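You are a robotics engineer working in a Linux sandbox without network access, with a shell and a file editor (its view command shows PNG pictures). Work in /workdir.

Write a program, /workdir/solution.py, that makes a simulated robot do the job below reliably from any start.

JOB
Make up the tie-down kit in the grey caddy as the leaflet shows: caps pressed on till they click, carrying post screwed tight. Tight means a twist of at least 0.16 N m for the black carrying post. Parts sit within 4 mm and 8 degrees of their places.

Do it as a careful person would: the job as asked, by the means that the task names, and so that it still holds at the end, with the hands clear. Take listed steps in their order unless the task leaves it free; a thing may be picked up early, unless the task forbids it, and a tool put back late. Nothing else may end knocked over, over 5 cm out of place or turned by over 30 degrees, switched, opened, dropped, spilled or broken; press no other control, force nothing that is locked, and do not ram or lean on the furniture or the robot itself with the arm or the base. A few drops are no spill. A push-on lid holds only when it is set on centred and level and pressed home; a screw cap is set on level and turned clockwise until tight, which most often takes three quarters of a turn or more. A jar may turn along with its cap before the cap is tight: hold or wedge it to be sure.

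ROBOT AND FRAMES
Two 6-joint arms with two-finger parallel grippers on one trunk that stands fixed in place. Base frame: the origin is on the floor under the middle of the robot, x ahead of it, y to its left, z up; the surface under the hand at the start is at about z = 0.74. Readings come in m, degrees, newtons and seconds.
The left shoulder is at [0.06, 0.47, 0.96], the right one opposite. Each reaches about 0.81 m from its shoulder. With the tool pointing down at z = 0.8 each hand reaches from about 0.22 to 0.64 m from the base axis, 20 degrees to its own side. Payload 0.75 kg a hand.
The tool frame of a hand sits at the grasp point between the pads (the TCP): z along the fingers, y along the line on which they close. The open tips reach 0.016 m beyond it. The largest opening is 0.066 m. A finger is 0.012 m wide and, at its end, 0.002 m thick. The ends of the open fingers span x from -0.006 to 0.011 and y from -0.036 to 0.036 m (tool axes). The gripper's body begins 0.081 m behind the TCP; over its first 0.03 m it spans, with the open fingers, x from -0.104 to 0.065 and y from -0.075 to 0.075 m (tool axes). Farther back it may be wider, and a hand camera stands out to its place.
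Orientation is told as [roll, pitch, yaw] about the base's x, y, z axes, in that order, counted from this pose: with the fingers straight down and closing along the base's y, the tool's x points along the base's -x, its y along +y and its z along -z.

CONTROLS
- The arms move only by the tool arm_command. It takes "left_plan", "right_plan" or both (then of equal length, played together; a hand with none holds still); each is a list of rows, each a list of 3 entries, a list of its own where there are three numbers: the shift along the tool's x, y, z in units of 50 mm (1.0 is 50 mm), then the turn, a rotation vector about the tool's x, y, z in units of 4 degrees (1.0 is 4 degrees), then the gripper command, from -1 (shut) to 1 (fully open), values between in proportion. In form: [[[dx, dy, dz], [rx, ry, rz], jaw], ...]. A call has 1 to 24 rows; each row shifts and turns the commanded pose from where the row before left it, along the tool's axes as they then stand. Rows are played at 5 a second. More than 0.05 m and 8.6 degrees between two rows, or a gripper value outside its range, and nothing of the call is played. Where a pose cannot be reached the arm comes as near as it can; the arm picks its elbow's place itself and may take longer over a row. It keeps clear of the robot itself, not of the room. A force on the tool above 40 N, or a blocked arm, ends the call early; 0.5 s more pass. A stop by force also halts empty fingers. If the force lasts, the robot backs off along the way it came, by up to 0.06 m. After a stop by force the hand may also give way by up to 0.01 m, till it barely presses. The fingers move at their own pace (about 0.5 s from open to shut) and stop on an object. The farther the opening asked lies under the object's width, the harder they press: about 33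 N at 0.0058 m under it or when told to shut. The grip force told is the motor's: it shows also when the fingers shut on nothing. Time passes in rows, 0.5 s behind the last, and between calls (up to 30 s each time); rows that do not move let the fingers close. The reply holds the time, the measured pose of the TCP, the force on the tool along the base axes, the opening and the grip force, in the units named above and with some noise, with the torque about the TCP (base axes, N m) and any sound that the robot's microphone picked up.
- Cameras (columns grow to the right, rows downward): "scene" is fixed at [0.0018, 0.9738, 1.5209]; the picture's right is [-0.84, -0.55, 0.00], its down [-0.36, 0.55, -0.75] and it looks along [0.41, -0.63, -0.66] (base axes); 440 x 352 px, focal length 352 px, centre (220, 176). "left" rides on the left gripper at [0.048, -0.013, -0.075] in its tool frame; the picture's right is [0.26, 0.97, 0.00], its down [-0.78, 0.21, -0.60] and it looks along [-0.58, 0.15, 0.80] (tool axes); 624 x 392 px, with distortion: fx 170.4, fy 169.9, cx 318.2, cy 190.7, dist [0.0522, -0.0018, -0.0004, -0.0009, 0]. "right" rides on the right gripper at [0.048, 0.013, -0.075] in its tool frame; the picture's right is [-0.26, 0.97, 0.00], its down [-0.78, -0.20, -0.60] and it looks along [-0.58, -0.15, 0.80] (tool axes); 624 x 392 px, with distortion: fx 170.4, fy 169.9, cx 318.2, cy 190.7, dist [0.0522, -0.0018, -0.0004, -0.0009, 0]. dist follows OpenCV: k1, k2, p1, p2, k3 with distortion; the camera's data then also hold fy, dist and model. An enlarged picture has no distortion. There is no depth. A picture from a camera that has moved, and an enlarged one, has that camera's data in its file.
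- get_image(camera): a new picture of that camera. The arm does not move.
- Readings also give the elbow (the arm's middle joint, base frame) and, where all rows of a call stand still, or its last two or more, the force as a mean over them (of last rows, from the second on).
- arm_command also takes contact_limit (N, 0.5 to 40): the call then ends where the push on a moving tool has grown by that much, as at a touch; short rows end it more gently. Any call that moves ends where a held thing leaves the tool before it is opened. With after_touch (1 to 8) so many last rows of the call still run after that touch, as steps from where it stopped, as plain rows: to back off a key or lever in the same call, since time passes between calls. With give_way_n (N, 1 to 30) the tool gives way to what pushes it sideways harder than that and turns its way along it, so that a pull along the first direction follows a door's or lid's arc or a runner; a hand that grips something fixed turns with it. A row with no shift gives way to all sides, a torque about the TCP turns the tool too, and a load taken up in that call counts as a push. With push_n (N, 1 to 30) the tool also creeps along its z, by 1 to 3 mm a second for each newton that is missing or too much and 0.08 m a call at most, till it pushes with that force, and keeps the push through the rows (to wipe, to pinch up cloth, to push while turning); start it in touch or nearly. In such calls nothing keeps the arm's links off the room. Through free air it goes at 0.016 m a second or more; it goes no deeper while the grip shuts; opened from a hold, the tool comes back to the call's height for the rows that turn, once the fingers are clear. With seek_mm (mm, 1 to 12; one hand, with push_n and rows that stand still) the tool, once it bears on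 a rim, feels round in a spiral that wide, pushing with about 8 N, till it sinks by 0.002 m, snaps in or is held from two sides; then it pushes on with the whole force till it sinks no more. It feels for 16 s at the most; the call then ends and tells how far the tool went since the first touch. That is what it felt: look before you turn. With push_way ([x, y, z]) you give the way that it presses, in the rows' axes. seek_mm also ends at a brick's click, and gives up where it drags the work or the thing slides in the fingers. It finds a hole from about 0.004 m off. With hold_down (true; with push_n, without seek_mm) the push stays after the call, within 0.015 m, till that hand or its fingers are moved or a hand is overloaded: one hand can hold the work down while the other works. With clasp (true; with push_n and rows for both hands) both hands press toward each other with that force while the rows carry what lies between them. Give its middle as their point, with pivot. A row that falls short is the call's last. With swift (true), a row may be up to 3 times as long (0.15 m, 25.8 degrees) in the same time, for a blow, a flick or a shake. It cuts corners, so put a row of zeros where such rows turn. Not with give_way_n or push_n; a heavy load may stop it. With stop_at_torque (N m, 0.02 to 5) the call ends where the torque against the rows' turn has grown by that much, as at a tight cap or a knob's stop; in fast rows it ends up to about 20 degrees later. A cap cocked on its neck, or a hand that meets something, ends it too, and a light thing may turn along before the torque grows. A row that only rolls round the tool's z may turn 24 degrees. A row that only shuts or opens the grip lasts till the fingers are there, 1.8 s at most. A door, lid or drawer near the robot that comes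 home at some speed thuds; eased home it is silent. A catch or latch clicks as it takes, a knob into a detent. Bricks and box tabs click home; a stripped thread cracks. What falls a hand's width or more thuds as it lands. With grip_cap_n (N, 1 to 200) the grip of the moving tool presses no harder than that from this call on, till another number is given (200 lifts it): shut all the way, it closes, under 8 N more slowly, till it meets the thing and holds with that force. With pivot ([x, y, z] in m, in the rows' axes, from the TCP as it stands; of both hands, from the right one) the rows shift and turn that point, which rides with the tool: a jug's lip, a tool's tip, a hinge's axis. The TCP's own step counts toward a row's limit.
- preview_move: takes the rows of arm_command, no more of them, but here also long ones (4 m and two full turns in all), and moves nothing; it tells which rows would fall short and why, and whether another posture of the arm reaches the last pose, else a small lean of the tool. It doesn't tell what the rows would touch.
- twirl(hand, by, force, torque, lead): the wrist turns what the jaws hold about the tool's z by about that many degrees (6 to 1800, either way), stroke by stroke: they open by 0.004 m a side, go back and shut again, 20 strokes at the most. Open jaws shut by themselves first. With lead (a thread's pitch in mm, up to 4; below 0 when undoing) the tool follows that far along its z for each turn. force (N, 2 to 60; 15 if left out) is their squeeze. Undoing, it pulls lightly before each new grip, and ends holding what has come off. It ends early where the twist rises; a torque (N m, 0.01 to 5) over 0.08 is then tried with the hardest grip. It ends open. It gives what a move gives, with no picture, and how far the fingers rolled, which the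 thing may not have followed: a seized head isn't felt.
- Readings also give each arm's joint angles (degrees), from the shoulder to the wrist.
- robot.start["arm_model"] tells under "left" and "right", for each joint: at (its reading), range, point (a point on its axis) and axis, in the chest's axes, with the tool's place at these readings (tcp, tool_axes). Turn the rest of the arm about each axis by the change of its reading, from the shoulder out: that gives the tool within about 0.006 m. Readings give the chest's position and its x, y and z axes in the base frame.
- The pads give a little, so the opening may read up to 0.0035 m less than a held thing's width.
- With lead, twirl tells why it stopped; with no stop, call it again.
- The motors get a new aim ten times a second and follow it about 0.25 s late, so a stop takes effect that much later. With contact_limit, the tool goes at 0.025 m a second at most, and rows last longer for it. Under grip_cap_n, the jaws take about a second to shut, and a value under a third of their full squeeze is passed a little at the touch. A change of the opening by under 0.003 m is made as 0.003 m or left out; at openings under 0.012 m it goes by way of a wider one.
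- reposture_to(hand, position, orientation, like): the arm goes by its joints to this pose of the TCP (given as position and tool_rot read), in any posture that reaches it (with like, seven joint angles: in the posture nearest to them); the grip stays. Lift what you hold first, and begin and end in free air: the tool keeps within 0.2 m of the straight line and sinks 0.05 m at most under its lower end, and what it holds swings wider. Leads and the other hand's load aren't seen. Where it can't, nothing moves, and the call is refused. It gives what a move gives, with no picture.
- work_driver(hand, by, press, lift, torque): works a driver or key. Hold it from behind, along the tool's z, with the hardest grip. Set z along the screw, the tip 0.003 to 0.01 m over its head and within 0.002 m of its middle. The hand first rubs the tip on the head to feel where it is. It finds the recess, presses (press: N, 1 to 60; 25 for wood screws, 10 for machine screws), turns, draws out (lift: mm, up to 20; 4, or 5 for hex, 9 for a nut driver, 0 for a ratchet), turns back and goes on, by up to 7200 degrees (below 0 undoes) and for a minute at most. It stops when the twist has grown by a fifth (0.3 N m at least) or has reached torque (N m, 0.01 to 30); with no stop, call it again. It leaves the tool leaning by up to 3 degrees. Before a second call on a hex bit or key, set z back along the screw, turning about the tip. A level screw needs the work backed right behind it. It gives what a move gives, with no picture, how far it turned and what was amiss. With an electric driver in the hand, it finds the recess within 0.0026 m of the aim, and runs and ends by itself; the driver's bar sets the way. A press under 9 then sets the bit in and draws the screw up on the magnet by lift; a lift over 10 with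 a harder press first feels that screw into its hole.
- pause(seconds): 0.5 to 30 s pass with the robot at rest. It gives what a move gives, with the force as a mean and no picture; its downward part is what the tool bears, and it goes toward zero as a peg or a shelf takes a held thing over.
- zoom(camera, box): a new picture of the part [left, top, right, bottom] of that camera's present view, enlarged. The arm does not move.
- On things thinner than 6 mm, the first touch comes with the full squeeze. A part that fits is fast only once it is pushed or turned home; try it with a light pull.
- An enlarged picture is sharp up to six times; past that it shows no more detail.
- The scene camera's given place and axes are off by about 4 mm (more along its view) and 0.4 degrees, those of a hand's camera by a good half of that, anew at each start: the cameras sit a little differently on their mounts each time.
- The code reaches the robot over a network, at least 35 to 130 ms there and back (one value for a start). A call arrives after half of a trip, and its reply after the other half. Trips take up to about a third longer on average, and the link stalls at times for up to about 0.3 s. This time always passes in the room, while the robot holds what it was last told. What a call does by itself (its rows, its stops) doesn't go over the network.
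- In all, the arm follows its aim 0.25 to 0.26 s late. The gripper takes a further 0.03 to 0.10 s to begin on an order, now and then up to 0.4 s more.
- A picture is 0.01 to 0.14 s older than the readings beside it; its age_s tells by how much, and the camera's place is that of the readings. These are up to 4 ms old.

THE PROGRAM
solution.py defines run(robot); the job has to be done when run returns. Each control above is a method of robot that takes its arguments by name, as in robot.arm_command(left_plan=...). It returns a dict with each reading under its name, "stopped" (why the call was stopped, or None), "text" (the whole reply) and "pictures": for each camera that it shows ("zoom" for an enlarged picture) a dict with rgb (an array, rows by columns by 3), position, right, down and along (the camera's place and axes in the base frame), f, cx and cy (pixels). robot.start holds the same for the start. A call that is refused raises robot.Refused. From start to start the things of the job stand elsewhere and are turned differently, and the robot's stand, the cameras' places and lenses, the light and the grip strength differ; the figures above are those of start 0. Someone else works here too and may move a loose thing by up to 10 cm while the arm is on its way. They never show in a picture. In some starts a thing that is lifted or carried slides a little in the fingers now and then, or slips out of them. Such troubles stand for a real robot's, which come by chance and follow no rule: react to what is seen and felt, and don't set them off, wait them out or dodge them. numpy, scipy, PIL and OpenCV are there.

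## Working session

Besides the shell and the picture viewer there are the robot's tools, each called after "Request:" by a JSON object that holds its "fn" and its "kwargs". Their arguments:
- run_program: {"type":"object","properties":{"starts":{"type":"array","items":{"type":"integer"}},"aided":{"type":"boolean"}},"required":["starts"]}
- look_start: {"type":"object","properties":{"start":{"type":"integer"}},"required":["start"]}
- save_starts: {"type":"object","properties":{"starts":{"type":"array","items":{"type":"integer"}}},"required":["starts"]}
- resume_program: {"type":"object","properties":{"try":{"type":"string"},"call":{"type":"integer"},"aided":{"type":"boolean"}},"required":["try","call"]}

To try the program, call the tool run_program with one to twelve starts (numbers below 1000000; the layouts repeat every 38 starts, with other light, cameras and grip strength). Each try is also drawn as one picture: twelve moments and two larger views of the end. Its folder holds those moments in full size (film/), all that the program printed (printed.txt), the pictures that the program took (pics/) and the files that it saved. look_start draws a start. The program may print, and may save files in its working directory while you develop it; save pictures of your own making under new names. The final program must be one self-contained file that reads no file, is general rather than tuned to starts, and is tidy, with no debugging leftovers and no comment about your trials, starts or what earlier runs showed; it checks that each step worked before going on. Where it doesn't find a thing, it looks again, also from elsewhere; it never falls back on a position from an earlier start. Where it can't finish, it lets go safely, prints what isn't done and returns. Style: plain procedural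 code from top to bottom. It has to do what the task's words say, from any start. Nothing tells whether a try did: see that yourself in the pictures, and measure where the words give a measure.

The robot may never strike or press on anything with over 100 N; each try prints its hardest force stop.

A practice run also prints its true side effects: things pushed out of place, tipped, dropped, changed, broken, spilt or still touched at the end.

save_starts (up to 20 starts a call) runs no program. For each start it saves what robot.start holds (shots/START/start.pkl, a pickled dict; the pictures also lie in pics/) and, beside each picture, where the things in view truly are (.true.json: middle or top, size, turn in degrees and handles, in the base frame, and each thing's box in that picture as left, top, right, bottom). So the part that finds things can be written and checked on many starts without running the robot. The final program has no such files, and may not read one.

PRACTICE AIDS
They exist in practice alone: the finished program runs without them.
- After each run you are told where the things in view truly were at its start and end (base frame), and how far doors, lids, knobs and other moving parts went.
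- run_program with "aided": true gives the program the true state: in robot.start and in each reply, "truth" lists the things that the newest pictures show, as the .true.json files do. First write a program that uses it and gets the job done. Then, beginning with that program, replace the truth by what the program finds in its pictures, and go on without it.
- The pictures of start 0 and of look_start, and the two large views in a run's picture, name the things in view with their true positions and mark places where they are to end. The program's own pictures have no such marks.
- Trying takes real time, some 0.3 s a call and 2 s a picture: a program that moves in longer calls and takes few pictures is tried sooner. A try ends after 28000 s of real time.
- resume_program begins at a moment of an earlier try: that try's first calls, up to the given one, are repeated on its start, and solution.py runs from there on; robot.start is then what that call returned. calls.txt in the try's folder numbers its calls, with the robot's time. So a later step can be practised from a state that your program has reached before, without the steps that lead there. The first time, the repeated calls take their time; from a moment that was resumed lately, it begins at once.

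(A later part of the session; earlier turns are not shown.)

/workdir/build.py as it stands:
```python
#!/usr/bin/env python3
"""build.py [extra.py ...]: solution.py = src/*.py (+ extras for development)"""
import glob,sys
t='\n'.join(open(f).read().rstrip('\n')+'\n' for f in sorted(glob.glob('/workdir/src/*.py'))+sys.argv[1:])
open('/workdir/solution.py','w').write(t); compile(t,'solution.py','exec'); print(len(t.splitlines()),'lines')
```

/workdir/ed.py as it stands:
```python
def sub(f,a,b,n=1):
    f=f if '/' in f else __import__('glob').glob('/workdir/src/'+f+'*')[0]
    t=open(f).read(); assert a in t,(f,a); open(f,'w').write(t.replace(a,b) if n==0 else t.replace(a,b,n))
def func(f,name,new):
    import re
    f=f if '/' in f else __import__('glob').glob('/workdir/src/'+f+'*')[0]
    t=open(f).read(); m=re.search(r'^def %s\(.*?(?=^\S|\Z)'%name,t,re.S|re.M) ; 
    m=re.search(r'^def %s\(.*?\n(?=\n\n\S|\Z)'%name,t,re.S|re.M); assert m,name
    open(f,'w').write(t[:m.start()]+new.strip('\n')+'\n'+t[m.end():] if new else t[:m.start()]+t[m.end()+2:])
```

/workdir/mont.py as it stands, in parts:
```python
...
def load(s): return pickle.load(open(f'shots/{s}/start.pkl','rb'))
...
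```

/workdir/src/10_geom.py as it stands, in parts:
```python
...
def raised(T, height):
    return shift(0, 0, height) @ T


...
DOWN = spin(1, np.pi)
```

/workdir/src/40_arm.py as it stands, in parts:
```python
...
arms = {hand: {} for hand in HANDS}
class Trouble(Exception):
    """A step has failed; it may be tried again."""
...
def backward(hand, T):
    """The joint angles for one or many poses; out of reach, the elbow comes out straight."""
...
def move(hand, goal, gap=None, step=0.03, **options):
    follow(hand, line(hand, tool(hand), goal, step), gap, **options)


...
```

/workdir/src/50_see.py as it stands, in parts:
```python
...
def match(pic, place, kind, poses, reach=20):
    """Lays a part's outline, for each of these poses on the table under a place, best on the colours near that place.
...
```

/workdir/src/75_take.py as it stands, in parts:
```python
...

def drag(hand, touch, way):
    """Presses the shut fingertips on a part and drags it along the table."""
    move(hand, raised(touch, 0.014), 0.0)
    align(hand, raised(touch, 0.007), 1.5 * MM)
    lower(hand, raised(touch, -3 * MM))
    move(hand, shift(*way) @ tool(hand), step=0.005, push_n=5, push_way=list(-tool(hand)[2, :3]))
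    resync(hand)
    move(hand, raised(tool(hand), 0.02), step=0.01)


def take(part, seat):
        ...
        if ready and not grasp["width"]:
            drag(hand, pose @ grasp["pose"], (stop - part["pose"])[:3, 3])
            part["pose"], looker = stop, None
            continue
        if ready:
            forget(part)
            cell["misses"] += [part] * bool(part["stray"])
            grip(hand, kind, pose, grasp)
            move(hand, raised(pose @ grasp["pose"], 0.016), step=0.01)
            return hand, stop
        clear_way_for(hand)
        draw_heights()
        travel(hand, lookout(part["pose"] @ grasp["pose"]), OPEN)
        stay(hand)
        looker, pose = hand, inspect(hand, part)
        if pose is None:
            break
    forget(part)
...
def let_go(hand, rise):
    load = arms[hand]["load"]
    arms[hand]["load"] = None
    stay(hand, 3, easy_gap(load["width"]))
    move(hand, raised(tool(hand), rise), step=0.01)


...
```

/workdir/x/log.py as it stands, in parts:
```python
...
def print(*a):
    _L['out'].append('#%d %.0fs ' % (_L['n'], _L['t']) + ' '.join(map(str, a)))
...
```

```bash
cd /workdir; cat > t122.py <<'E'
import pickle, numpy as np, glob, re, collections
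n=0; lo=[]
for d in sorted(glob.glob('runs/04[013]_start*')+glob.glob('runs/03[678]_start*')):
    try: L=pickle.load(open(d+'/L.pkl','rb'))
    except Exception as e: continue
    plans=[(int(re.match(r'#(\d+)',o).group(1)),o.split()[3]) for o in L['out'] if '  plan ' in o]
    C=L['calls']; F=[]
    for x in L['lag']:
        c=x['call']; h=x['h']
        if x['load'] and C[c-1][0]=='arm_command' and C[c-1][1][h+'_plan'][-1][2]==-1:
            r=C[c-1][2]; n+=1; F.append(r[h+'_gripper_force'])
            if r[h+'_gripper_force']<18:
                kind=([k for m,k in plans if m<c] or ['?'])[-1]
                print(d[5:],c,kind,x['by'],r[h+'_gripper_force'],[round(C[j][2].get(h+'_finger_gap',-1)*1e3,1) for j in range(c-2,min(c+3,len(C))) if C[j][0]!='zoom'],str(r['stopped'])[:40])
    lo.append(np.median(F))
print(n,np.min(lo),np.max(lo))
E
(ulimit -v 3000000; timeout 550 python3 t122.py) | tail -50; cat src/40_arm*
```

```text
040_start251 699 guard take 0.2 [3.7, 4.0, 3.7, 3.7, 3.7] None
043_start271 1056 post take 0.3 [38.5, 39.5, 0.0, 0.0, 0.0] None
11628 20.0 33.0

# ---------------------------------------------------------------- the arms

UPPER_ARM, FOREARM, HAND = np.hypot(0.3, 0.05955), 0.3, 0.1997
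CRANK = np.arctan2(0.05955, 0.3)
LIMITS = np.array([[-150, 150], [-60, 69.3], [26, 168], [-80, 80], [10, 123], [-172, 172]]) * DEG
LAG_GAIN = np.array([0.1, 0.3, 0.1, 0.1, 0.25, 0.1])

cell = {}
arms = {hand: {} for hand in HANDS}


class Trouble(Exception):
    """A step has failed; it may be tried again."""


def shoulder(hand):
    return np.array([0.06, 0.47 * SIDE[hand], 0.96])


def forward(hand, q):
    """The tool's pose, as the motors read it, for joint angles."""
    q = np.moveaxis(q, -1, 0)
    return (shift(*shoulder(hand)) @ spin(2, q[0]) @ spin(1, q[1] + CRANK) @ shift(0, 0, UPPER_ARM)
            @ spin(1, q[2] - CRANK) @ shift(0, 0, FOREARM) @ spin(2, q[3]) @ spin(1, q[4]) @ spin(2, q[5])
            @ shift(0, 0, HAND))


def backward(hand, T):
    """The joint angles for one or many poses; out of reach, the elbow comes out straight."""
    x, y, z = np.moveaxis(T[..., :3, 3] - HAND * T[..., :3, 2] - shoulder(hand), -1, 0)
    waist, far, slope = np.arctan2(y, x), np.sqrt(x * x + y * y + z * z), np.arctan2(np.hypot(x, y), z)
    upper = slope - np.arccos(np.clip((UPPER_ARM ** 2 + far ** 2 - FOREARM ** 2) / (2 * UPPER_ARM * far), -1, 1))
    fore = slope + np.arccos(np.clip((FOREARM ** 2 + far ** 2 - UPPER_ARM ** 2) / (2 * FOREARM * far), -1, 1))
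    M = spin(1, -fore) @ spin(2, -waist) @ T
    return np.stack([waist, upper - CRANK, fore - upper + CRANK, np.arctan2(M[..., 1, 2], M[..., 0, 2]),
                     np.arccos(np.clip(M[..., 2, 2], -1, 1)), np.arctan2(M[..., 2, 1], -M[..., 2, 0])], -1)


def true_tool(hand, q, errors=None):
    """Where the tool truly is. An arm's errors are a shift of its base, six joint offsets and a tool offset."""
    e = arms[hand]["errors"] if errors is None else errors
    return shift(*e[:3]) @ forward(hand, q + e[3:9]) @ nudge(e[9:])


def joints_for(hand, T):
    e = arms[hand]["errors"]
    return backward(hand, shift(*-e[:3]) @ T @ inv(nudge(e[9:]))) - e[3:9]


def tool(hand):
    return true_tool(hand, arms[hand]["q"])


def leeway(q):
    """The angle by which the joints keep within their limits."""
    return np.minimum(q - LIMITS[:, 0], LIMITS[:, 1] - q).min(-1)


def within_limits(q):
    return np.clip(q, LIMITS[:, 0] - 0.6 * DEG, LIMITS[:, 1] + 0.6 * DEG)


def take_readings(reply):
    """Notes the sounds and each arm's readings in a reply, and passes it on."""
    cell["heard"] += reply.get("heard", "")
    for hand in HANDS:
        if hand + "_position" in reply:
            T = shift(*reply[hand + "_position"])
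            T[:3, :3] = Rotation.from_euler("xyz", reply[hand + "_tool_rot"], degrees=True).as_matrix()
            arms[hand].update(q=backward(hand, T @ DOWN), gap=reply[hand + "_finger_gap"],
                              borne=reply[hand + "_force"][2], twist=reply[hand + "_ft_torque"][2])
    return reply


def resync(hand, q=None):
    """Commands joint angles outright, by default those that the arm has, so that the command is known again."""
    q = arms[hand]["aim"] = arms[hand]["q"] if q is None else q
    T = forward(hand, q)
    like = np.insert(q * [-SIDE[hand], 1, 1, -SIDE[hand], 1, -SIDE[hand]], 2, 0) / DEG
    angles = Rotation.from_matrix((T @ DOWN)[:3, :3]).as_euler("xyz", degrees=True)
    with suppress(cell["robot"].Refused):
        reply = cell["robot"].reposture_to(hand=hand, position=list(T[:3, 3]), orientation=list(angles), like=list(like))
        take_readings(reply)


def command(hand, aims, **options):
    """Plays a list of commanded joint angles as rows. Returns why that was stopped, or None."""
    arm, rows = arms[hand], []
    jaw = float(np.clip(2 * arm["asked"] / OPEN - 1, -1, 1))
    for aim in aims:
        whole = offset(forward(hand, arm["aim"]), forward(hand, aim))
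        pieces = int(max(norm(whole[:3]) / 0.048, norm(whole[3:]) / (8.3 * DEG))) + 1
        poses = forward(hand, np.linspace(arm["aim"], aim, pieces + 1))
        rows += [[list(step[:3] / 0.05), list(step[3:] / (4 * DEG)), jaw] for step in map(offset, poses, poses[1:])]
        arm["aim"] = aim
    for first in range(0, len(rows), 24):
        stopped = take_readings(cell["robot"].arm_command(**{hand + "_plan": rows[first:first + 24]}, **options))["stopped"]
        if stopped:
            resync(hand)
            return stopped
    return None


def lag(hand, q):
    """Reading minus command for joints that come to rest after a move backward (row 0) and forward (row 1)."""
    reach = norm(apply(forward(hand, q), np.array([0, 0, -0.1]))[:2] - shoulder(hand)[:2])
    usual = [[0.15, 0.3 + 4.9 * reach, 0.75, 0.1, 0.25, 0.2], [-0.15, 1.55 * reach - 0.45, -0.1, -0.05, -0.2, -0.2]]
    return np.array(usual) * DEG + arms[hand]["lag"]


def follow(hand, path, gap=None, **options):
    """Leads the joints through a list of angles, with each command ahead by what friction and weight take off it.

    Only a stop that the options ask for may end it sooner without Trouble.
    """
    arm = arms[hand]
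    arm["asked"] = arm["asked"] if gap is None else gap
    start = reached = arm["q"]
    aims, ways = [], np.zeros(6, int)
    for q in within_limits(np.array(path)):
        moving = np.abs(q - reached) > 0.06 * DEG
        ways = np.where(moving, q > reached, ways)
        reached = np.where(moving, q, reached)
        aims.append(np.where(reached != start, q - lag(hand, q)[ways, range(6)], arm["aim"]))
    stopped = command(hand, aims, **options)
    if stopped and (not options or "left the tool" in stopped):
        raise Trouble(f"the {hand} arm was {stopped}")
    if not options:
        surprise = arm["q"] - arm["aim"] - lag(hand, arm["q"])[ways, range(6)]
        arm["lag"][ways, range(6)] += LAG_GAIN * np.clip(surprise, -0.5 * DEG, 0.5 * DEG) * (reached != start)


def eased(length):
    """Fractions of a way that takes this many rows at full speed, with a soft start and a soft end."""
    n = int(length * 1.3) + 2
    speed = np.minimum(1, np.minimum(np.arange(n) + 1, (n - np.arange(n) - 0.6) * 0.7) / 2)
    return np.cumsum(speed) / speed.sum()


def line(hand, A, B, step=0.03):
    """Joint angles along the straight way between two poses of the tool."""
    d = offset(A, B)
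    fractions = eased(max(norm(d[:3]) / step, norm(d[3:]) / (7 * DEG)))
    return list(joints_for(hand, np.array([A @ nudge(d * t) for t in fractions])))


def sweep(hand, a, b):
    """Joint angles along the even way between two postures."""
    far = norm(forward(hand, a)[:3, 3] - forward(hand, b)[:3, 3])
    return [a + (b - a) * t for t in eased(max(far / 0.035, np.abs(b - a).max() / (7.5 * DEG)))]


def move(hand, goal, gap=None, step=0.03, **options):
    follow(hand, line(hand, tool(hand), goal, step), gap, **options)


def align(hand, goal, within):
    """Moves to a pose a little lower, and puts the tool right again while the readings show it too far aside."""
    move(hand, goal, step=0.008)
    for _ in range(2):
        if apart(tool(hand), goal) > within:
            move(hand, raised(goal, min(0, tool(hand)[2, 3] - goal[2, 3]) - 0.5 * MM))


def lower(hand, goal):
    """Goes straight down to a pose, or till something bears the tool."""
    for stops in range(8):
        before = tool(hand)[2, 3] - goal[2, 3]
        move(hand, raised(goal, max(0, before - 0.02)), step=0.005, contact_limit=12)
        after = tool(hand)[2, 3] - goal[2, 3]
        if after < 1.5 * MM or stops and after > before - 2 * MM:
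            break


def roll(hand, angle, pace):
    """Turns only the last joint, to this angle and by so much a row."""
    q = arms[hand]["q"]
    follow(hand, [np.r_[q[:5], a] for a in np.linspace(q[5], angle, int(abs(angle - q[5]) / pace) + 2)[1:]])


def wind(hand, rows, pace, **options):
    """Pushes lightly with the shut hand while it rolls clockwise by so much a row. Returns whether nothing stopped it."""
    row = [[0, 0, 0], [0, 0, pace / (4 * DEG)], -1]
    stopped = take_readings(cell["robot"].arm_command(**{hand + "_plan": [row] * rows}, push_n=8, **options))["stopped"]
    if stopped and "left the tool" in stopped:
        resync(hand)
        raise Trouble(f"the {hand} arm was {stopped}")
    return not stopped


def bear_down(hand, touch):
    """Presses down ever harder, till a snap is heard; each step also takes back what the joints have given sideways."""
    arm = arms[hand]
    for _ in range(30):
        if "snap" in cell["heard"] or arm["borne"] > 36 or tool(hand)[2, 3] < touch[2, 3] - 10 * MM:
            return
        goal = raised(touch, tool(hand)[2, 3] - touch[2, 3] - 1.2 * MM)
        if command(hand, [arm["aim"] + 0.8 * (joints_for(hand, goal) - arm["q"])]):
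            return


def stay(hand, rows=1, gap=None):
    """Lets the arm come to rest, or the fingers move."""
    follow(hand, [arms[hand]["q"]] * rows, gap)
```

```bash
cd /workdir; cp -r src src_bak13; cat > e1.py <<'E'
from ed import *
sub('40','''            arms[hand].update(q=backward(hand, T @ DOWN), gap=reply[hand + "_finger_gap"],
                              borne=reply[hand + "_force"][2], twist=reply[hand + "_ft_torque"][2])''',
'''            arms[hand].update(q=backward(hand, T @ DOWN), borne=reply[hand + "_force"][2], twist=reply[hand + "_ft_torque"][2],
                              gap=reply[hand + "_finger_gap"], squeeze=reply[hand + "_gripper_force"])''')
sub('75','''def drag(hand, touch, way):''','''def lift(hand, pose):
    """Raises the gripped part a little. Where the grip has gone slack, the fingers open so as not to flip it away."""
    move(hand, raised(pose, 0.016), step=0.01)
    if arms[hand]["squeeze"] < 5:
        let_go(hand, 0.04)
        raise Trouble("the part didn't stay in the fingers")


def drag(hand, touch, way):''')
sub('75','''            move(hand, raised(pose @ grasp["pose"], 0.016), step=0.01)
            return hand, stop''','''            lift(hand, pose @ grasp["pose"])
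            return hand, stop''')
E
PYTHONPATH=. python3 e1.py; grep -n "lift" src/* | cut -c1-160; python3 build.py; python3 lint.py
```

```text
src/50_see.py:113:def lifted(pic, mask, points):
src/50_see.py:132:        shown += lifted(pic, clear, points)
src/50_see.py:133:        coloured += lifted(pic, clear & colours(pic)[colour], points)
src/50_see.py:208:    return (lifted(pic, hidden(pic) == 0, points[None]) * (sight[:, 2] > 0.42 * norm(sight, axis=1))).mean()
src/50_see.py:309:    own = lifted(pic, np.where(pic["plate"], 0.4, colours(pic)[kind] * np.maximum(pic["clear"], pic["shared"])), points)
src/50_see.py:310:    beside = lifted(pic, colours(pic)[kind] & pic["clear"], points)
src/50_see.py:312:        beside = lifted(pic, ~colours(pic)["mat"] & pic["clear"], points)
src/50_see.py:313:        own = np.maximum(own, 0.8 * lifted(pic, colours(pic)["sheen"] & pic["clear"], points))
src/50_see.py:315:        own = own - 0.4 * lifted(pic, colours(pic)["black"] & pic["clear"], points)
src/50_see.py:365:    return lifted(pic, pic["clear"], apply(part["pose"], POINTS[part["kind"]])[None]).mean() > 0.85
src/50_see.py:473:        views = [pic for pic in pics if lifted(pic, hidden(pic) == 0, place + ring(0, 0, 0, 15)[None]).mean() > 0.8]
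src/70_do.py:50:        lift = (TABLE + height_at("around", X) + margin - X[..., 2]).max(1)
src/70_do.py:51:        needed = poses[:, 2, 3] + (lift if load else np.maximum(lift, 0))
src/70_do.py:170:        worth[n] += 8 * lifted(view, hidden(view) == 0, round_about).mean()
src/75_take.py:22:def lift(hand, pose):
src/75_take.py:57:            lift(hand, pose @ grasp["pose"])
src/90_run.py:5:    """Sets up what is known at the start, and lifts both hands."""
2244 lines
unused top ['run']
travel shadows {'lift'}
no doc []
```

```bash
cd /workdir; sed -i 's/^def lift(hand, pose):/def hoist(hand, pose):/; s/^            lift(hand, pose @ grasp/            hoist(hand, pose @ grasp/' src/75_take*; python3 build.py; python3 lint.py; awk 'length>125' solution.py; python3 - <<'E'
import pickle
s=pickle.load(open('/workdir/shots/'+sorted(__import__('os').listdir('/workdir/shots'))[0]+'/start.pkl','rb'))
print([k for k in s if 'grip' in k])
E
```

```text
2244 lines
unused top ['run']
no doc []
            arms[hand].update(q=backward(hand, T @ DOWN), borne=reply[hand + "_force"][2], twist=reply[hand + "_ft_torque"][2],
['left_gripper_force', 'right_gripper_force']
```

```bash
cd /workdir; cat > e2.py <<'E'
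from ed import *
sub('40','''            arms[hand].update(q=backward(hand, T @ DOWN), borne=reply[hand + "_force"][2], twist=reply[hand + "_ft_torque"][2],
                              gap=reply[hand + "_finger_gap"], squeeze=reply[hand + "_gripper_force"])''',
'''            arms[hand].update(q=backward(hand, T @ DOWN),
                              gap=reply[hand + "_finger_gap"], squeeze=reply[hand + "_gripper_force"],
                              borne=reply[hand + "_force"][2], twist=reply[hand + "_ft_torque"][2])''')
E
PYTHONPATH=. python3 e2.py; python3 build.py; python3 lint.py; awk 'length>125' solution.py; python3 build.py x/log.py
```

```text
2245 lines
unused top ['run']
no doc []
2334 lines
```

Request:
{"fn": "run_program", "kwargs": {"starts": [273,274,275,276,277,278,279,280,281,282], "aided": true}}

```text
start 273: the program ran to its end; ended at 1434 s after 860 calls; force stops 0; side effects: none; picture: runs/044_start273/film.png
truly, at the start (base frame, m): grey strap caddy middle [0.496, 0.286, 0.775], turned 89.0 degrees; black corner guard middle [0.355, 0.786, 0.762], turned -82.0 degrees; blue strap coil middle [0.324, 0.624, 0.752], turned -155.0 degrees; red strap hook middle [0.462, 0.045, 0.744], turned -95.0 degrees; cam buckle middle [0.412, -0.069, 0.747], turned -23.0 degrees; black corner guard middle [0.714, 0.546, 0.762], turned -94.0 degrees; blue strap coil middle [0.583, 0.504, 0.752], turned -99.0 degrees; red strap hook middle [0.371, -0.221, 0.744], turned 53.0 degrees; cam buckle middle [0.265, 0.016, 0.747], turned 78.0 degrees; black corner guard middle [0.422, 0.624, 0.762], turned 108.0 degrees; yellow strap coil middle [0.619, 0.749, 0.752], turned -180.0 degrees; red strap hook middle [0.554,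 0.003, 0.744], turned -86.0 degrees; cam buckle middle [0.253, -0.077, 0.747], turned -3.0 degrees; black corner guard middle [0.279, 0.244, 0.762], turned -138.0 degrees; yellow strap coil middle [0.517, 0.595, 0.752], turned -102.0 degrees; red strap hook middle [0.522, -0.152, 0.744], turned 106.0 degrees
truly, at the end (base frame, m): grey strap caddy middle [0.503, 0.282, 0.775], turned 86.0 degrees; black corner guard middle [0.438, 0.42, 0.77], turned -94.0 degrees; blue strap coil middle [0.496, 0.188, 0.76], turned 144.0 degrees; red strap hook middle [0.437, 0.232, 0.752], turned 85.0 degrees; cam buckle middle [0.566, 0.302, 0.755], turned 86.0 degrees; black corner guard middle [0.586, 0.411, 0.77], turned 176.0 degrees; blue strap coil middle [0.51, 0.376, 0.76], turned -120.0 degrees; red strap hook middle [0.445, 0.339, 0.752], turned 85.0 degrees; cam buckle middle [0.559, 0.199, 0.755], turned 87.0 degrees; black corner guard middle [0.567, 0.143, 0.77], turned 86.0 degrees; yellow strap coil middle [0.509, 0.377, 0.785], turned 162.0 degrees; red strap hook middle [0.445, 0.34, 0.76], turned 88.0 degrees; cam buckle middle [0.562, 0.251, 0.755], turned 86.0 degrees; black corner guard middle [0.419, 0.153, 0.77], turned -4.0 degrees; yellow strap coil middle [0.495, 0.187, 0.785], turned -149.0 degrees; red strap hook middle [0.438, 0.231, 0.76], turned 86.0 degrees
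seated 19 real s 2407 #860 1434s The kit is made up.

start 274: the program ran to its end; ended at 1515 s after 924 calls; force stops 0; side effects: none; picture: runs/044_start274/film.png
truly, at the start (base frame, m): grey strap caddy middle [0.457, 0.174, 0.775], turned 177.0 degrees; black corner guard middle [0.522, 0.589, 0.762], turned 26.0 degrees; blue strap coil middle [0.312, 0.683, 0.752], turned 156.0 degrees; red strap hook middle [0.48, -0.005, 0.744], turned -87.0 degrees; cam buckle middle [0.324, -0.137, 0.747], turned 20.0 degrees; black corner guard middle [0.395, 0.725, 0.762], turned -40.0 degrees; blue strap coil middle [0.546, 0.498, 0.752], turned 156.0 degrees; red strap hook middle [0.478, -0.14, 0.744], turned -92.0 degrees; cam buckle middle [0.401, -0.16, 0.747], turned -37.0 degrees; black corner guard middle [0.67, 0.639, 0.762], turned -22.0 degrees; yellow strap coil middle [0.383, 0.482, 0.752], turned -126.0 degrees; red strap hook middle [0.583, 0.0, 0.744], turned -100.0 degrees; cam buckle middle [0.391, -0.04, 0.747], turned -113.0 degrees; black corner guard middle [0.49, 0.36, 0.762], turned 106.0 degrees; yellow strap coil middle [0.728, 0.541, 0.752], turned 145.0 degrees; red strap hook middle [0.569, -0.122, 0.744], turned -39.0 degrees
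truly, at the end (base frame, m): grey strap caddy middle [0.366, 0.197, 0.775], turned 176.0 degrees; black corner guard middle [0.495, 0.114, 0.77], turned 86.0 degrees; blue strap coil middle [0.46, 0.19, 0.76], turned 75.0 degrees; red strap hook middle [0.309, 0.139, 0.752], turned 176.0 degrees; cam buckle middle [0.396, 0.258, 0.755], turned 176.0 degrees; black corner guard middle [0.227, 0.133, 0.77], turned -4.0 degrees; blue strap coil middle [0.272, 0.204, 0.76], turned 104.0 degrees; red strap hook middle [0.416, 0.132, 0.752], turned 176.0 degrees; cam buckle middle [0.344, 0.262, 0.755], turned 176.0 degrees; black corner guard middle [0.237, 0.28, 0.77], turned -94.0 degrees; yellow strap coil middle [0.461, 0.192, 0.785], turned -161.0 degrees; red strap hook middle [0.308, 0.139, 0.76], turned 176.0 degrees; cam buckle middle [0.449, 0.254, 0.755], turned 176.0 degrees; black corner guard middle [0.504, 0.263, 0.77], turned 176.0 degrees; yellow strap coil middle [0.272, 0.203, 0.785], turned 51.0 degrees; red strap hook middle [0.416, 0.132, 0.76], turned 176.0 degrees
seated 19 real s 2363 #924 1515s The kit is made up.

start 275: the program ran to its end; ended at 1786 s after 1050 calls; force stops 0; side effects: none; picture: runs/044_start275/film.png
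truly, at the start (base frame, m): grey strap caddy middle [0.46, 0.1, 0.775], turned -90.0 degrees; black corner guard middle [0.301, 0.466, 0.762], turned -122.0 degrees; blue strap coil middle [0.314, 0.636, 0.752], turned -43.0 degrees; red strap hook middle [0.467, -0.144, 0.744], turned -87.0 degrees; cam buckle middle [0.39, -0.446, 0.747], turned -3.0 degrees; black corner guard middle [0.324, 0.314, 0.762], turned 13.0 degrees; blue strap coil middle [0.535, 0.334, 0.752], turned 28.0 degrees; red strap hook middle [0.395, -0.176, 0.744], turned -82.0 degrees; cam buckle middle [0.6, -0.357, 0.747], turned 101.0 degrees; black corner guard middle [0.414, 0.515, 0.762], turned -161.0 degrees; yellow strap coil middle [0.495, 0.581, 0.752], turned 41.0 degrees; red strap hook middle [0.553, -0.213, 0.744], turned 57.0 degrees; cam buckle middle [0.277, -0.129, 0.747], turned -46.0 degrees; black corner guard middle [0.519, 0.44, 0.762], turned -1.0 degrees; yellow strap coil middle [0.597, 0.47, 0.752], turned -150.0 degrees; red strap hook middle [0.433, -0.37, 0.744], turned -171.0 degrees
truly, at the end (base frame, m): grey strap caddy middle [0.453, 0.109, 0.775], turned -91.0 degrees; black corner guard middle [0.528, 0.242, 0.77], turned 179.0 degrees; blue strap coil middle [0.453, 0.204, 0.76], turned -100.0 degrees; red strap hook middle [0.516, 0.162, 0.76], turned -90.0 degrees; cam buckle middle [0.39, 0.083, 0.755], turned -90.0 degrees; black corner guard middle [0.377, -0.024, 0.77], turned -1.0 degrees; blue strap coil middle [0.452, 0.015, 0.76], turned -3.0 degrees; red strap hook middle [0.514, 0.055, 0.752], turned -92.0 degrees; cam buckle middle [0.39, 0.031, 0.755], turned -90.0 degrees; black corner guard middle [0.525, -0.026, 0.77],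 turned 89.0 degrees; yellow strap coil middle [0.453, 0.203, 0.785], turned -3.0 degrees; red strap hook middle [0.514, 0.055, 0.76], turned -91.0 degrees; cam buckle middle [0.391, 0.134, 0.755], turned -90.0 degrees; black corner guard middle [0.381, 0.244, 0.77], turned -91.0 degrees; yellow strap coil middle [0.452, 0.015, 0.785], turned 160.0 degrees; red strap hook middle [0.516, 0.162, 0.752], turned -90.0 degrees
seated 19 real s 2602 #1050 1786s The kit is made up.

start 276: the program ran to its end; ended at 1564 s after 941 calls; force stops 0; side effects: none; picture: runs/044_start276/film.png
truly, at the start (base frame, m): grey strap caddy middle [0.51, 0.2, 0.775], turned -90.0 degrees; black corner guard middle [0.408, 0.554, 0.762], turned -168.0 degrees; blue strap coil middle [0.586, 0.455, 0.752], turned -149.0 degrees; red strap hook middle [0.528, -0.03, 0.744], turned 71.0 degrees; cam buckle middle [0.492, -0.129, 0.747], turned -44.0 degrees; black corner guard middle [0.501, 0.692, 0.762], turned 56.0 degrees; blue strap coil middle [0.565, 0.576, 0.752], turned -98.0 degrees; red strap hook middle [0.596, -0.326, 0.744], turned -11.0 degrees; cam buckle middle [0.44, -0.035, 0.747], turned 139.0 degrees; black corner guard middle [0.463, 0.62, 0.762], turned -1.0 degrees; yellow strap coil middle [0.319, 0.437, 0.752], turned 174.0 degrees; red strap hook middle [0.628, -0.079, 0.744], turned -82.0 degrees; cam buckle middle [0.346, -0.244, 0.747], turned 5.0 degrees; black corner guard middle [0.339, 0.3, 0.762], turned -146.0 degrees; yellow strap coil middle [0.709, 0.52, 0.752], turned -103.0 degrees; red strap hook middle [0.448, -0.342, 0.744], turned 11.0 degrees
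truly, at the end (base frame, m): grey strap caddy middle [0.509, 0.206, 0.775], turned -93.0 degrees; black corner guard middle [0.442, 0.344, 0.77], turned -93.0 degrees; blue strap coil middle [0.503, 0.11, 0.76], turned 178.0 degrees; red strap hook middle [0.575, 0.257, 0.76], turned -93.0 degrees; cam buckle middle [0.445, 0.185, 0.755], turned -94.0 degrees; black corner guard middle [0.574, 0.068, 0.77], turned 87.0 degrees; blue strap coil middle [0.515, 0.301, 0.76], turned -133.0 degrees; red strap hook middle [0.567, 0.15, 0.752], turned -93.0 degrees; cam buckle middle [0.449, 0.237, 0.755], turned -93.0 degrees; black corner guard middle [0.59, 0.336, 0.77], turned 177.0 degrees; yellow strap coil middle [0.513, 0.301, 0.785], turned 153.0 degrees; red strap hook middle [0.567, 0.15, 0.76], turned -93.0 degrees; cam buckle middle [0.452, 0.287, 0.755], turned -93.0 degrees; black corner guard middle [0.427, 0.077, 0.77], turned -3.0 degrees; yellow strap coil middle [0.504, 0.111, 0.785], turned -152.0 degrees; red strap hook middle [0.573, 0.258, 0.752], turned -94.0 degrees
seated 19 real s 2358 #941 1564s The kit is made up.

start 277: the program ran to its end; ended at 1392 s after 849 calls; force stops 0; side effects: none; picture: runs/044_start277/film.png
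truly, at the start (base frame, m): grey strap caddy middle [0.428, 0.258, 0.775], turned -90.0 degrees; black corner guard middle [0.295, 0.675, 0.762], turned 112.0 degrees; blue strap coil middle [0.518, 0.477, 0.752], turned 104.0 degrees; red strap hook middle [0.337, -0.13, 0.744], turned -23.0 degrees; cam buckle middle [0.281, -0.213, 0.747], turned 14.0 degrees; black corner guard middle [0.269, 0.358, 0.762], turned 37.0 degrees; blue strap coil middle [0.443, 0.754, 0.752], turned 116.0 degrees; red strap hook middle [0.243, 0.04, 0.744], turned -155.0 degrees; cam buckle middle [0.374, -0.018, 0.747], turned -178.0 degrees; black corner guard middle [0.446, 0.66, 0.762], turned -130.0 degrees; yellow strap coil middle [0.412, 0.515, 0.752], turned -136.0 degrees; red strap hook middle [0.543, -0.019, 0.744], turned -123.0 degrees; cam buckle middle [0.373, -0.281, 0.747], turned -103.0 degrees; black corner guard middle [0.598, 0.599, 0.762], turned -43.0 degrees; yellow strap coil middle [0.507, 0.572, 0.752], turned -63.0 degrees; red strap hook middle [0.532, -0.209, 0.744], turned 67.0 degrees
truly, at the end (base frame, m): grey strap caddy middle [0.431, 0.255, 0.775], turned -90.0 degrees; black corner guard middle [0.358, 0.39, 0.77], turned -90.0 degrees; blue strap coil middle [0.432, 0.35, 0.76], turned 88.0 degrees; red strap hook middle [0.493, 0.201, 0.752], turned -90.0 degrees; cam buckle middle [0.368, 0.282, 0.755], turned -91.0 degrees; black corner guard middle [0.356, 0.121, 0.77], turned 0.0 degrees; blue strap coil middle [0.431, 0.16, 0.76], turned 44.0 degrees; red strap hook middle [0.493, 0.308, 0.752], turned -90.0 degrees; cam buckle middle [0.368, 0.333, 0.755], turned -91.0 degrees; black corner guard middle [0.504, 0.12, 0.77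], turned 90.0 degrees; yellow strap coil middle [0.432, 0.35, 0.785], turned -167.0 degrees; red strap hook middle [0.492, 0.201, 0.76], turned -92.0 degrees; cam buckle middle [0.369, 0.23, 0.755], turned -90.0 degrees; black corner guard middle [0.505, 0.388, 0.77], turned 180.0 degrees; yellow strap coil middle [0.43, 0.16, 0.785], turned -123.0 degrees; red strap hook middle [0.494, 0.309, 0.76], turned -90.0 degrees
seated 19 real s 2177 #849 1391s The kit is made up.

start 278: the program ran to its end; ended at 1388 s after 850 calls; force stops 0; side effects: none; picture: runs/044_start278/film.png
truly, at the start (base frame, m): grey strap caddy middle [0.51, 0.2, 0.775], turned -90.0 degrees; black corner guard middle [0.698, 0.665, 0.762], turned 9.0 degrees; blue strap coil middle [0.563, 0.498, 0.752], turned -68.0 degrees; red strap hook middle [0.409, -0.326, 0.744], turned -108.0 degrees; cam buckle middle [0.459, -0.039, 0.747], turned -111.0 degrees; black corner guard middle [0.31, 0.718, 0.762], turned 105.0 degrees; blue strap coil middle [0.74, 0.453, 0.752], turned -94.0 degrees; red strap hook middle [0.541, -0.287, 0.744], turned 49.0 degrees; cam buckle middle [0.301, 0.113, 0.747], turned -37.0 degrees; black corner guard middle [0.335, 0.517, 0.762], turned 13.0 degrees; yellow strap coil middle [0.504, 0.413, 0.752], turned 93.0 degrees; red strap hook middle [0.641, -0.067, 0.744], turned -56.0 degrees; cam buckle middle [0.358, -0.001, 0.747], turned -69.0 degrees; black corner guard middle [0.445, 0.523, 0.762], turned -52.0 degrees; yellow strap coil middle [0.467, 0.697, 0.752], turned 166.0 degrees; red strap hook middle [0.636, -0.186, 0.744], turned 16.0 degrees
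truly, at the end (base frame, m): grey strap caddy middle [0.514, 0.197, 0.775], turned -90.0 degrees; black corner guard middle [0.44, 0.063, 0.77], turned 0.0 degrees; blue strap coil middle [0.514, 0.293, 0.76], turned -95.0 degrees; red strap hook middle [0.575, 0.144, 0.752], turned -90.0 degrees; cam buckle middle [0.453, 0.171, 0.755], turned -90.0 degrees; black corner guard middle [0.439, 0.331, 0.77], turned -89.0 degrees; blue strap coil middle [0.514, 0.103, 0.76], turned -107.0 degrees; red strap hook middle [0.576, 0.251, 0.752], turned -90.0 degrees; cam buckle middle [0.451, 0.274, 0.755], turned -90.0 degrees; black corner guard middle [0.587, 0.332, 0.77], turned -180.0 degrees; yellow strap coil middle [0.514, 0.292, 0.785], turned 78.0 degrees; red strap hook middle [0.576, 0.144, 0.76], turned -90.0 degrees; cam buckle middle [0.451, 0.223, 0.755], turned -90.0 degrees; black corner guard middle [0.588, 0.063, 0.77], turned 91.0 degrees; yellow strap coil middle [0.515, 0.102, 0.785], turned 94.0 degrees; red strap hook middle [0.575, 0.252, 0.76], turned -90.0 degrees
seated 19 real s 2150 #850 1388s The kit is made up.

start 279: the program ran to its end; ended at 1458 s after 875 calls; force stops 0; side effects: none; picture: runs/044_start279/film.png
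truly, at the start (base frame, m): grey strap caddy middle [0.47, 0.198, 0.775], turned -94.0 degrees; black corner guard middle [0.372, 0.648, 0.762], turned 31.0 degrees; blue strap coil middle [0.448, 0.5, 0.752], turned -125.0 degrees; red strap hook middle [0.403, -0.048, 0.744], turned -123.0 degrees; cam buckle middle [0.318, 0.144, 0.747], turned -1.0 degrees; black corner guard middle [0.372, 0.416, 0.762], turned -72.0 degrees; blue strap coil middle [0.551, 0.551, 0.752], turned -134.0 degrees; red strap hook middle [0.455, -0.201, 0.744], turned 111.0 degrees; cam buckle middle [0.446, -0.315, 0.747], turned 10.0 degrees; black corner guard middle [0.349, 0.566, 0.762], turned -130.0 degrees; yellow strap coil middle [0.542, 0.428, 0.752], turned 27.0 degrees; red strap hook middle [0.563, -0.043, 0.744], turned 99.0 degrees; cam buckle middle [0.254, 0.107, 0.747], turned 102.0 degrees; black corner guard middle [0.497, 0.641, 0.762], turned 9.0 degrees; yellow strap coil middle [0.498, 0.74, 0.752], turned -99.0 degrees; red strap hook middle [0.579, -0.271, 0.744], turned -144.0 degrees
truly, at the end (base frame, m): grey strap caddy middle [0.475, 0.192, 0.775], turned -94.0 degrees; black corner guard middle [0.391, 0.065, 0.77], turned -4.0 degrees; blue strap coil middle [0.481, 0.287, 0.76], turned -157.0 degrees; red strap hook middle [0.533, 0.134, 0.752], turned -94.0 degrees; cam buckle middle [0.419, 0.274, 0.755], turned -94.0 degrees; black corner guard middle [0.557, 0.321, 0.77], turned 176.0 degrees; blue strap coil middle [0.467, 0.099, 0.76], turned 178.0 degrees; red strap hook middle [0.539, 0.243, 0.752], turned -94.0 degrees; cam buckle middle [0.41, 0.172, 0.755], turned -94.0 degrees; black corner guard middle [0.41, 0.331, 0.77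], turned -95.0 degrees; yellow strap coil middle [0.481, 0.288, 0.785], turned 8.0 degrees; red strap hook middle [0.533, 0.134, 0.76], turned -95.0 degrees; cam buckle middle [0.414, 0.223, 0.755], turned -94.0 degrees; black corner guard middle [0.539, 0.053, 0.77], turned 86.0 degrees; yellow strap coil middle [0.467, 0.098, 0.785], turned -179.0 degrees; red strap hook middle [0.54, 0.242, 0.76], turned -94.0 degrees
seated 19 real s 2389 #875 1458s The kit is made up.

start 280: the program ran to its end; ended at 1383 s after 839 calls; force stops 0; side effects: none; picture: runs/044_start280/film.png
truly, at the start (base frame, m): grey strap caddy middle [0.46, 0.304, 0.775], turned 180.0 degrees; black corner guard middle [0.464, 0.589, 0.762], turned 45.0 degrees; blue strap coil middle [0.53, 0.796, 0.752], turned -91.0 degrees; red strap hook middle [0.432, 0.122, 0.744], turned -164.0 degrees; cam buckle middle [0.309, 0.139, 0.747], turned -179.0 degrees; black corner guard middle [0.283, 0.619, 0.762], turned 107.0 degrees; blue strap coil middle [0.493, 0.475, 0.752], turned -46.0 degrees; red strap hook middle [0.463, 0.017, 0.744], turned -79.0 degrees; cam buckle middle [0.412, -0.186, 0.747], turned 173.0 degrees; black corner guard middle [0.421, 0.884, 0.762], turned -119.0 degrees; yellow strap coil middle [0.604, 0.514, 0.752], turned -2.0 degrees; red strap hook middle [0.559, 0.078, 0.744], turned 122.0 degrees; cam buckle middle [0.341, -0.113, 0.747], turned -55.0 degrees; black corner guard middle [0.308, 0.484, 0.762], turned 9.0 degrees; yellow strap coil middle [0.416, 0.711, 0.752], turned 82.0 degrees; red strap hook middle [0.58, -0.138, 0.744], turned 100.0 degrees
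truly, at the end (base frame, m): grey strap caddy middle [0.464, 0.301, 0.775], turned 179.0 degrees; black corner guard middle [0.329, 0.228, 0.77], turned -1.0 degrees; blue strap coil middle [0.369, 0.302, 0.76], turned 164.0 degrees; red strap hook middle [0.518, 0.239, 0.752], turned 180.0 degrees; cam buckle middle [0.543, 0.363, 0.755], turned 179.0 degrees; black corner guard middle [0.331, 0.378, 0.77], turned -91.0 degrees; blue strap coil middle [0.56, 0.3, 0.76], turned -61.0 degrees; red strap hook middle [0.409, 0.241, 0.752], turned 179.0 degrees; cam buckle middle [0.387, 0.363, 0.755], turned 179.0 degrees; black corner guard middle [0.599, 0.373, 0.77], turned 179.0 degrees; yellow strap coil middle [0.369, 0.302, 0.785], turned -46.0 degrees; red strap hook middle [0.517, 0.239, 0.76], turned 179.0 degrees; cam buckle middle [0.438, 0.363, 0.755], turned 179.0 degrees; black corner guard middle [0.597, 0.225, 0.77], turned 90.0 degrees; yellow strap coil middle [0.559, 0.301, 0.785], turned 35.0 degrees; red strap hook middle [0.41, 0.24, 0.76], turned 179.0 degrees
seated 19 real s 2303 #839 1383s The kit is made up.

start 281: the program ran to its end; ended at 1415 s after 865 calls; force stops 0; side effects: none; picture: runs/044_start281/film.png
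truly, at the start (base frame, m): grey strap caddy middle [0.431, 0.341, 0.775], turned -94.0 degrees; black corner guard middle [0.447, 0.841, 0.762], turned 39.0 degrees; blue strap coil middle [0.32, 0.774, 0.752], turned 155.0 degrees; red strap hook middle [0.474, 0.098, 0.744], turned -123.0 degrees; cam buckle middle [0.578, 0.181, 0.747], turned -178.0 degrees; black corner guard middle [0.489, 0.672, 0.762], turned 12.0 degrees; blue strap coil middle [0.72, 0.653, 0.752], turned 47.0 degrees; red strap hook middle [0.42, -0.153, 0.744], turned -89.0 degrees; cam buckle middle [0.603, -0.043, 0.747], turned 86.0 degrees; black corner guard middle [0.278, 0.851, 0.762], turned -106.0 degrees; yellow strap coil middle [0.273, 0.562, 0.752], turned 180.0 degrees; red strap hook middle [0.508, -0.083, 0.744], turned 174.0 degrees; cam buckle middle [0.382, 0.074, 0.747], turned -104.0 degrees; black corner guard middle [0.491, 0.768, 0.762], turned 156.0 degrees; yellow strap coil middle [0.521, 0.553, 0.752], turned -99.0 degrees; red strap hook middle [0.569, 0.077, 0.744], turned 108.0 degrees
truly, at the end (base frame, m): grey strap caddy middle [0.437, 0.339, 0.775], turned -93.0 degrees; black corner guard middle [0.503, 0.2, 0.77], turned 87.0 degrees; blue strap coil middle [0.442, 0.433, 0.76], turned 94.0 degrees; red strap hook middle [0.503, 0.39, 0.752], turned -93.0 degrees; cam buckle middle [0.376, 0.368, 0.755], turned -93.0 degrees; black corner guard middle [0.371, 0.477, 0.77], turned -94.0 degrees; blue strap coil middle [0.431, 0.244, 0.76], turned 46.0 degrees; red strap hook middle [0.502, 0.389, 0.76], turned -93.0 degrees; cam buckle middle [0.371, 0.264, 0.755], turned -93.0 degrees; black corner guard middle [0.519, 0.468, 0.77],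 turned 176.0 degrees; yellow strap coil middle [0.442, 0.434, 0.785], turned 147.0 degrees; red strap hook middle [0.497, 0.282, 0.76], turned -93.0 degrees; cam buckle middle [0.38, 0.419, 0.755], turned -93.0 degrees; black corner guard middle [0.355, 0.209, 0.77], turned -3.0 degrees; yellow strap coil middle [0.432, 0.245, 0.785], turned -147.0 degrees; red strap hook middle [0.495, 0.283, 0.752], turned -93.0 degrees
seated 19 real s 2286 #865 1415s The kit is made up.

start 282: the program ran to its end; ended at 1514 s after 924 calls; force stops 0; side effects: none; picture: runs/044_start282/film.png
truly, at the start (base frame, m): grey strap caddy middle [0.41, 0.25, 0.775], turned -90.0 degrees; black corner guard middle [0.298, 0.653, 0.762], turned -96.0 degrees; blue strap coil middle [0.236, 0.276, 0.752], turned 161.0 degrees; red strap hook middle [0.434, -0.031, 0.744], turned 82.0 degrees; cam buckle middle [0.356, 0.019, 0.747], turned 99.0 degrees; black corner guard middle [0.381, 0.56, 0.762], turned -61.0 degrees; blue strap coil middle [0.571, 0.551, 0.752], turned -54.0 degrees; red strap hook middle [0.424, -0.216, 0.744], turned -95.0 degrees; cam buckle middle [0.203, 0.027, 0.747], turned 120.0 degrees; black corner guard middle [0.45, 0.697, 0.762], turned 94.0 degrees; yellow strap coil middle [0.406, 0.481, 0.752], turned 104.0 degrees; red strap hook middle [0.54, 0.012, 0.744], turned -90.0 degrees; cam buckle middle [0.227, -0.107, 0.747], turned -119.0 degrees; black corner guard middle [0.491, 0.495, 0.762], turned 83.0 degrees; yellow strap coil middle [0.668, 0.548, 0.752], turned -151.0 degrees; red strap hook middle [0.537, -0.188, 0.744], turned -46.0 degrees
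truly, at the end (base frame, m): grey strap caddy middle [0.419, 0.241, 0.775], turned -95.0 degrees; black corner guard middle [0.504, 0.369, 0.77], turned 175.0 degrees; blue strap coil middle [0.41, 0.147, 0.76], turned 157.0 degrees; red strap hook middle [0.485, 0.29, 0.752], turned -94.0 degrees; cam buckle middle [0.363, 0.324, 0.755], turned -94.0 degrees; black corner guard middle [0.333, 0.115, 0.77], turned -5.0 degrees; blue strap coil middle [0.427, 0.335, 0.76], turned -92.0 degrees; red strap hook middle [0.476, 0.182, 0.752], turned -95.0 degrees; cam buckle middle [0.351, 0.169, 0.755], turned -95.0 degrees; black corner guard middle [0.48, 0.101, 0.77], turned 85.0 degrees; yellow strap coil middle [0.426, 0.336, 0.785], turned 83.0 degrees; red strap hook middle [0.476, 0.183, 0.76], turned -95.0 degrees; cam buckle middle [0.354, 0.22, 0.755], turned -95.0 degrees; black corner guard middle [0.357, 0.381, 0.77], turned -95.0 degrees; yellow strap coil middle [0.411, 0.147, 0.785], turned 158.0 degrees; red strap hook middle [0.485, 0.291, 0.76], turned -95.0 degrees
seated 19 real s 2546 #924 1514s The kit is made up.
```

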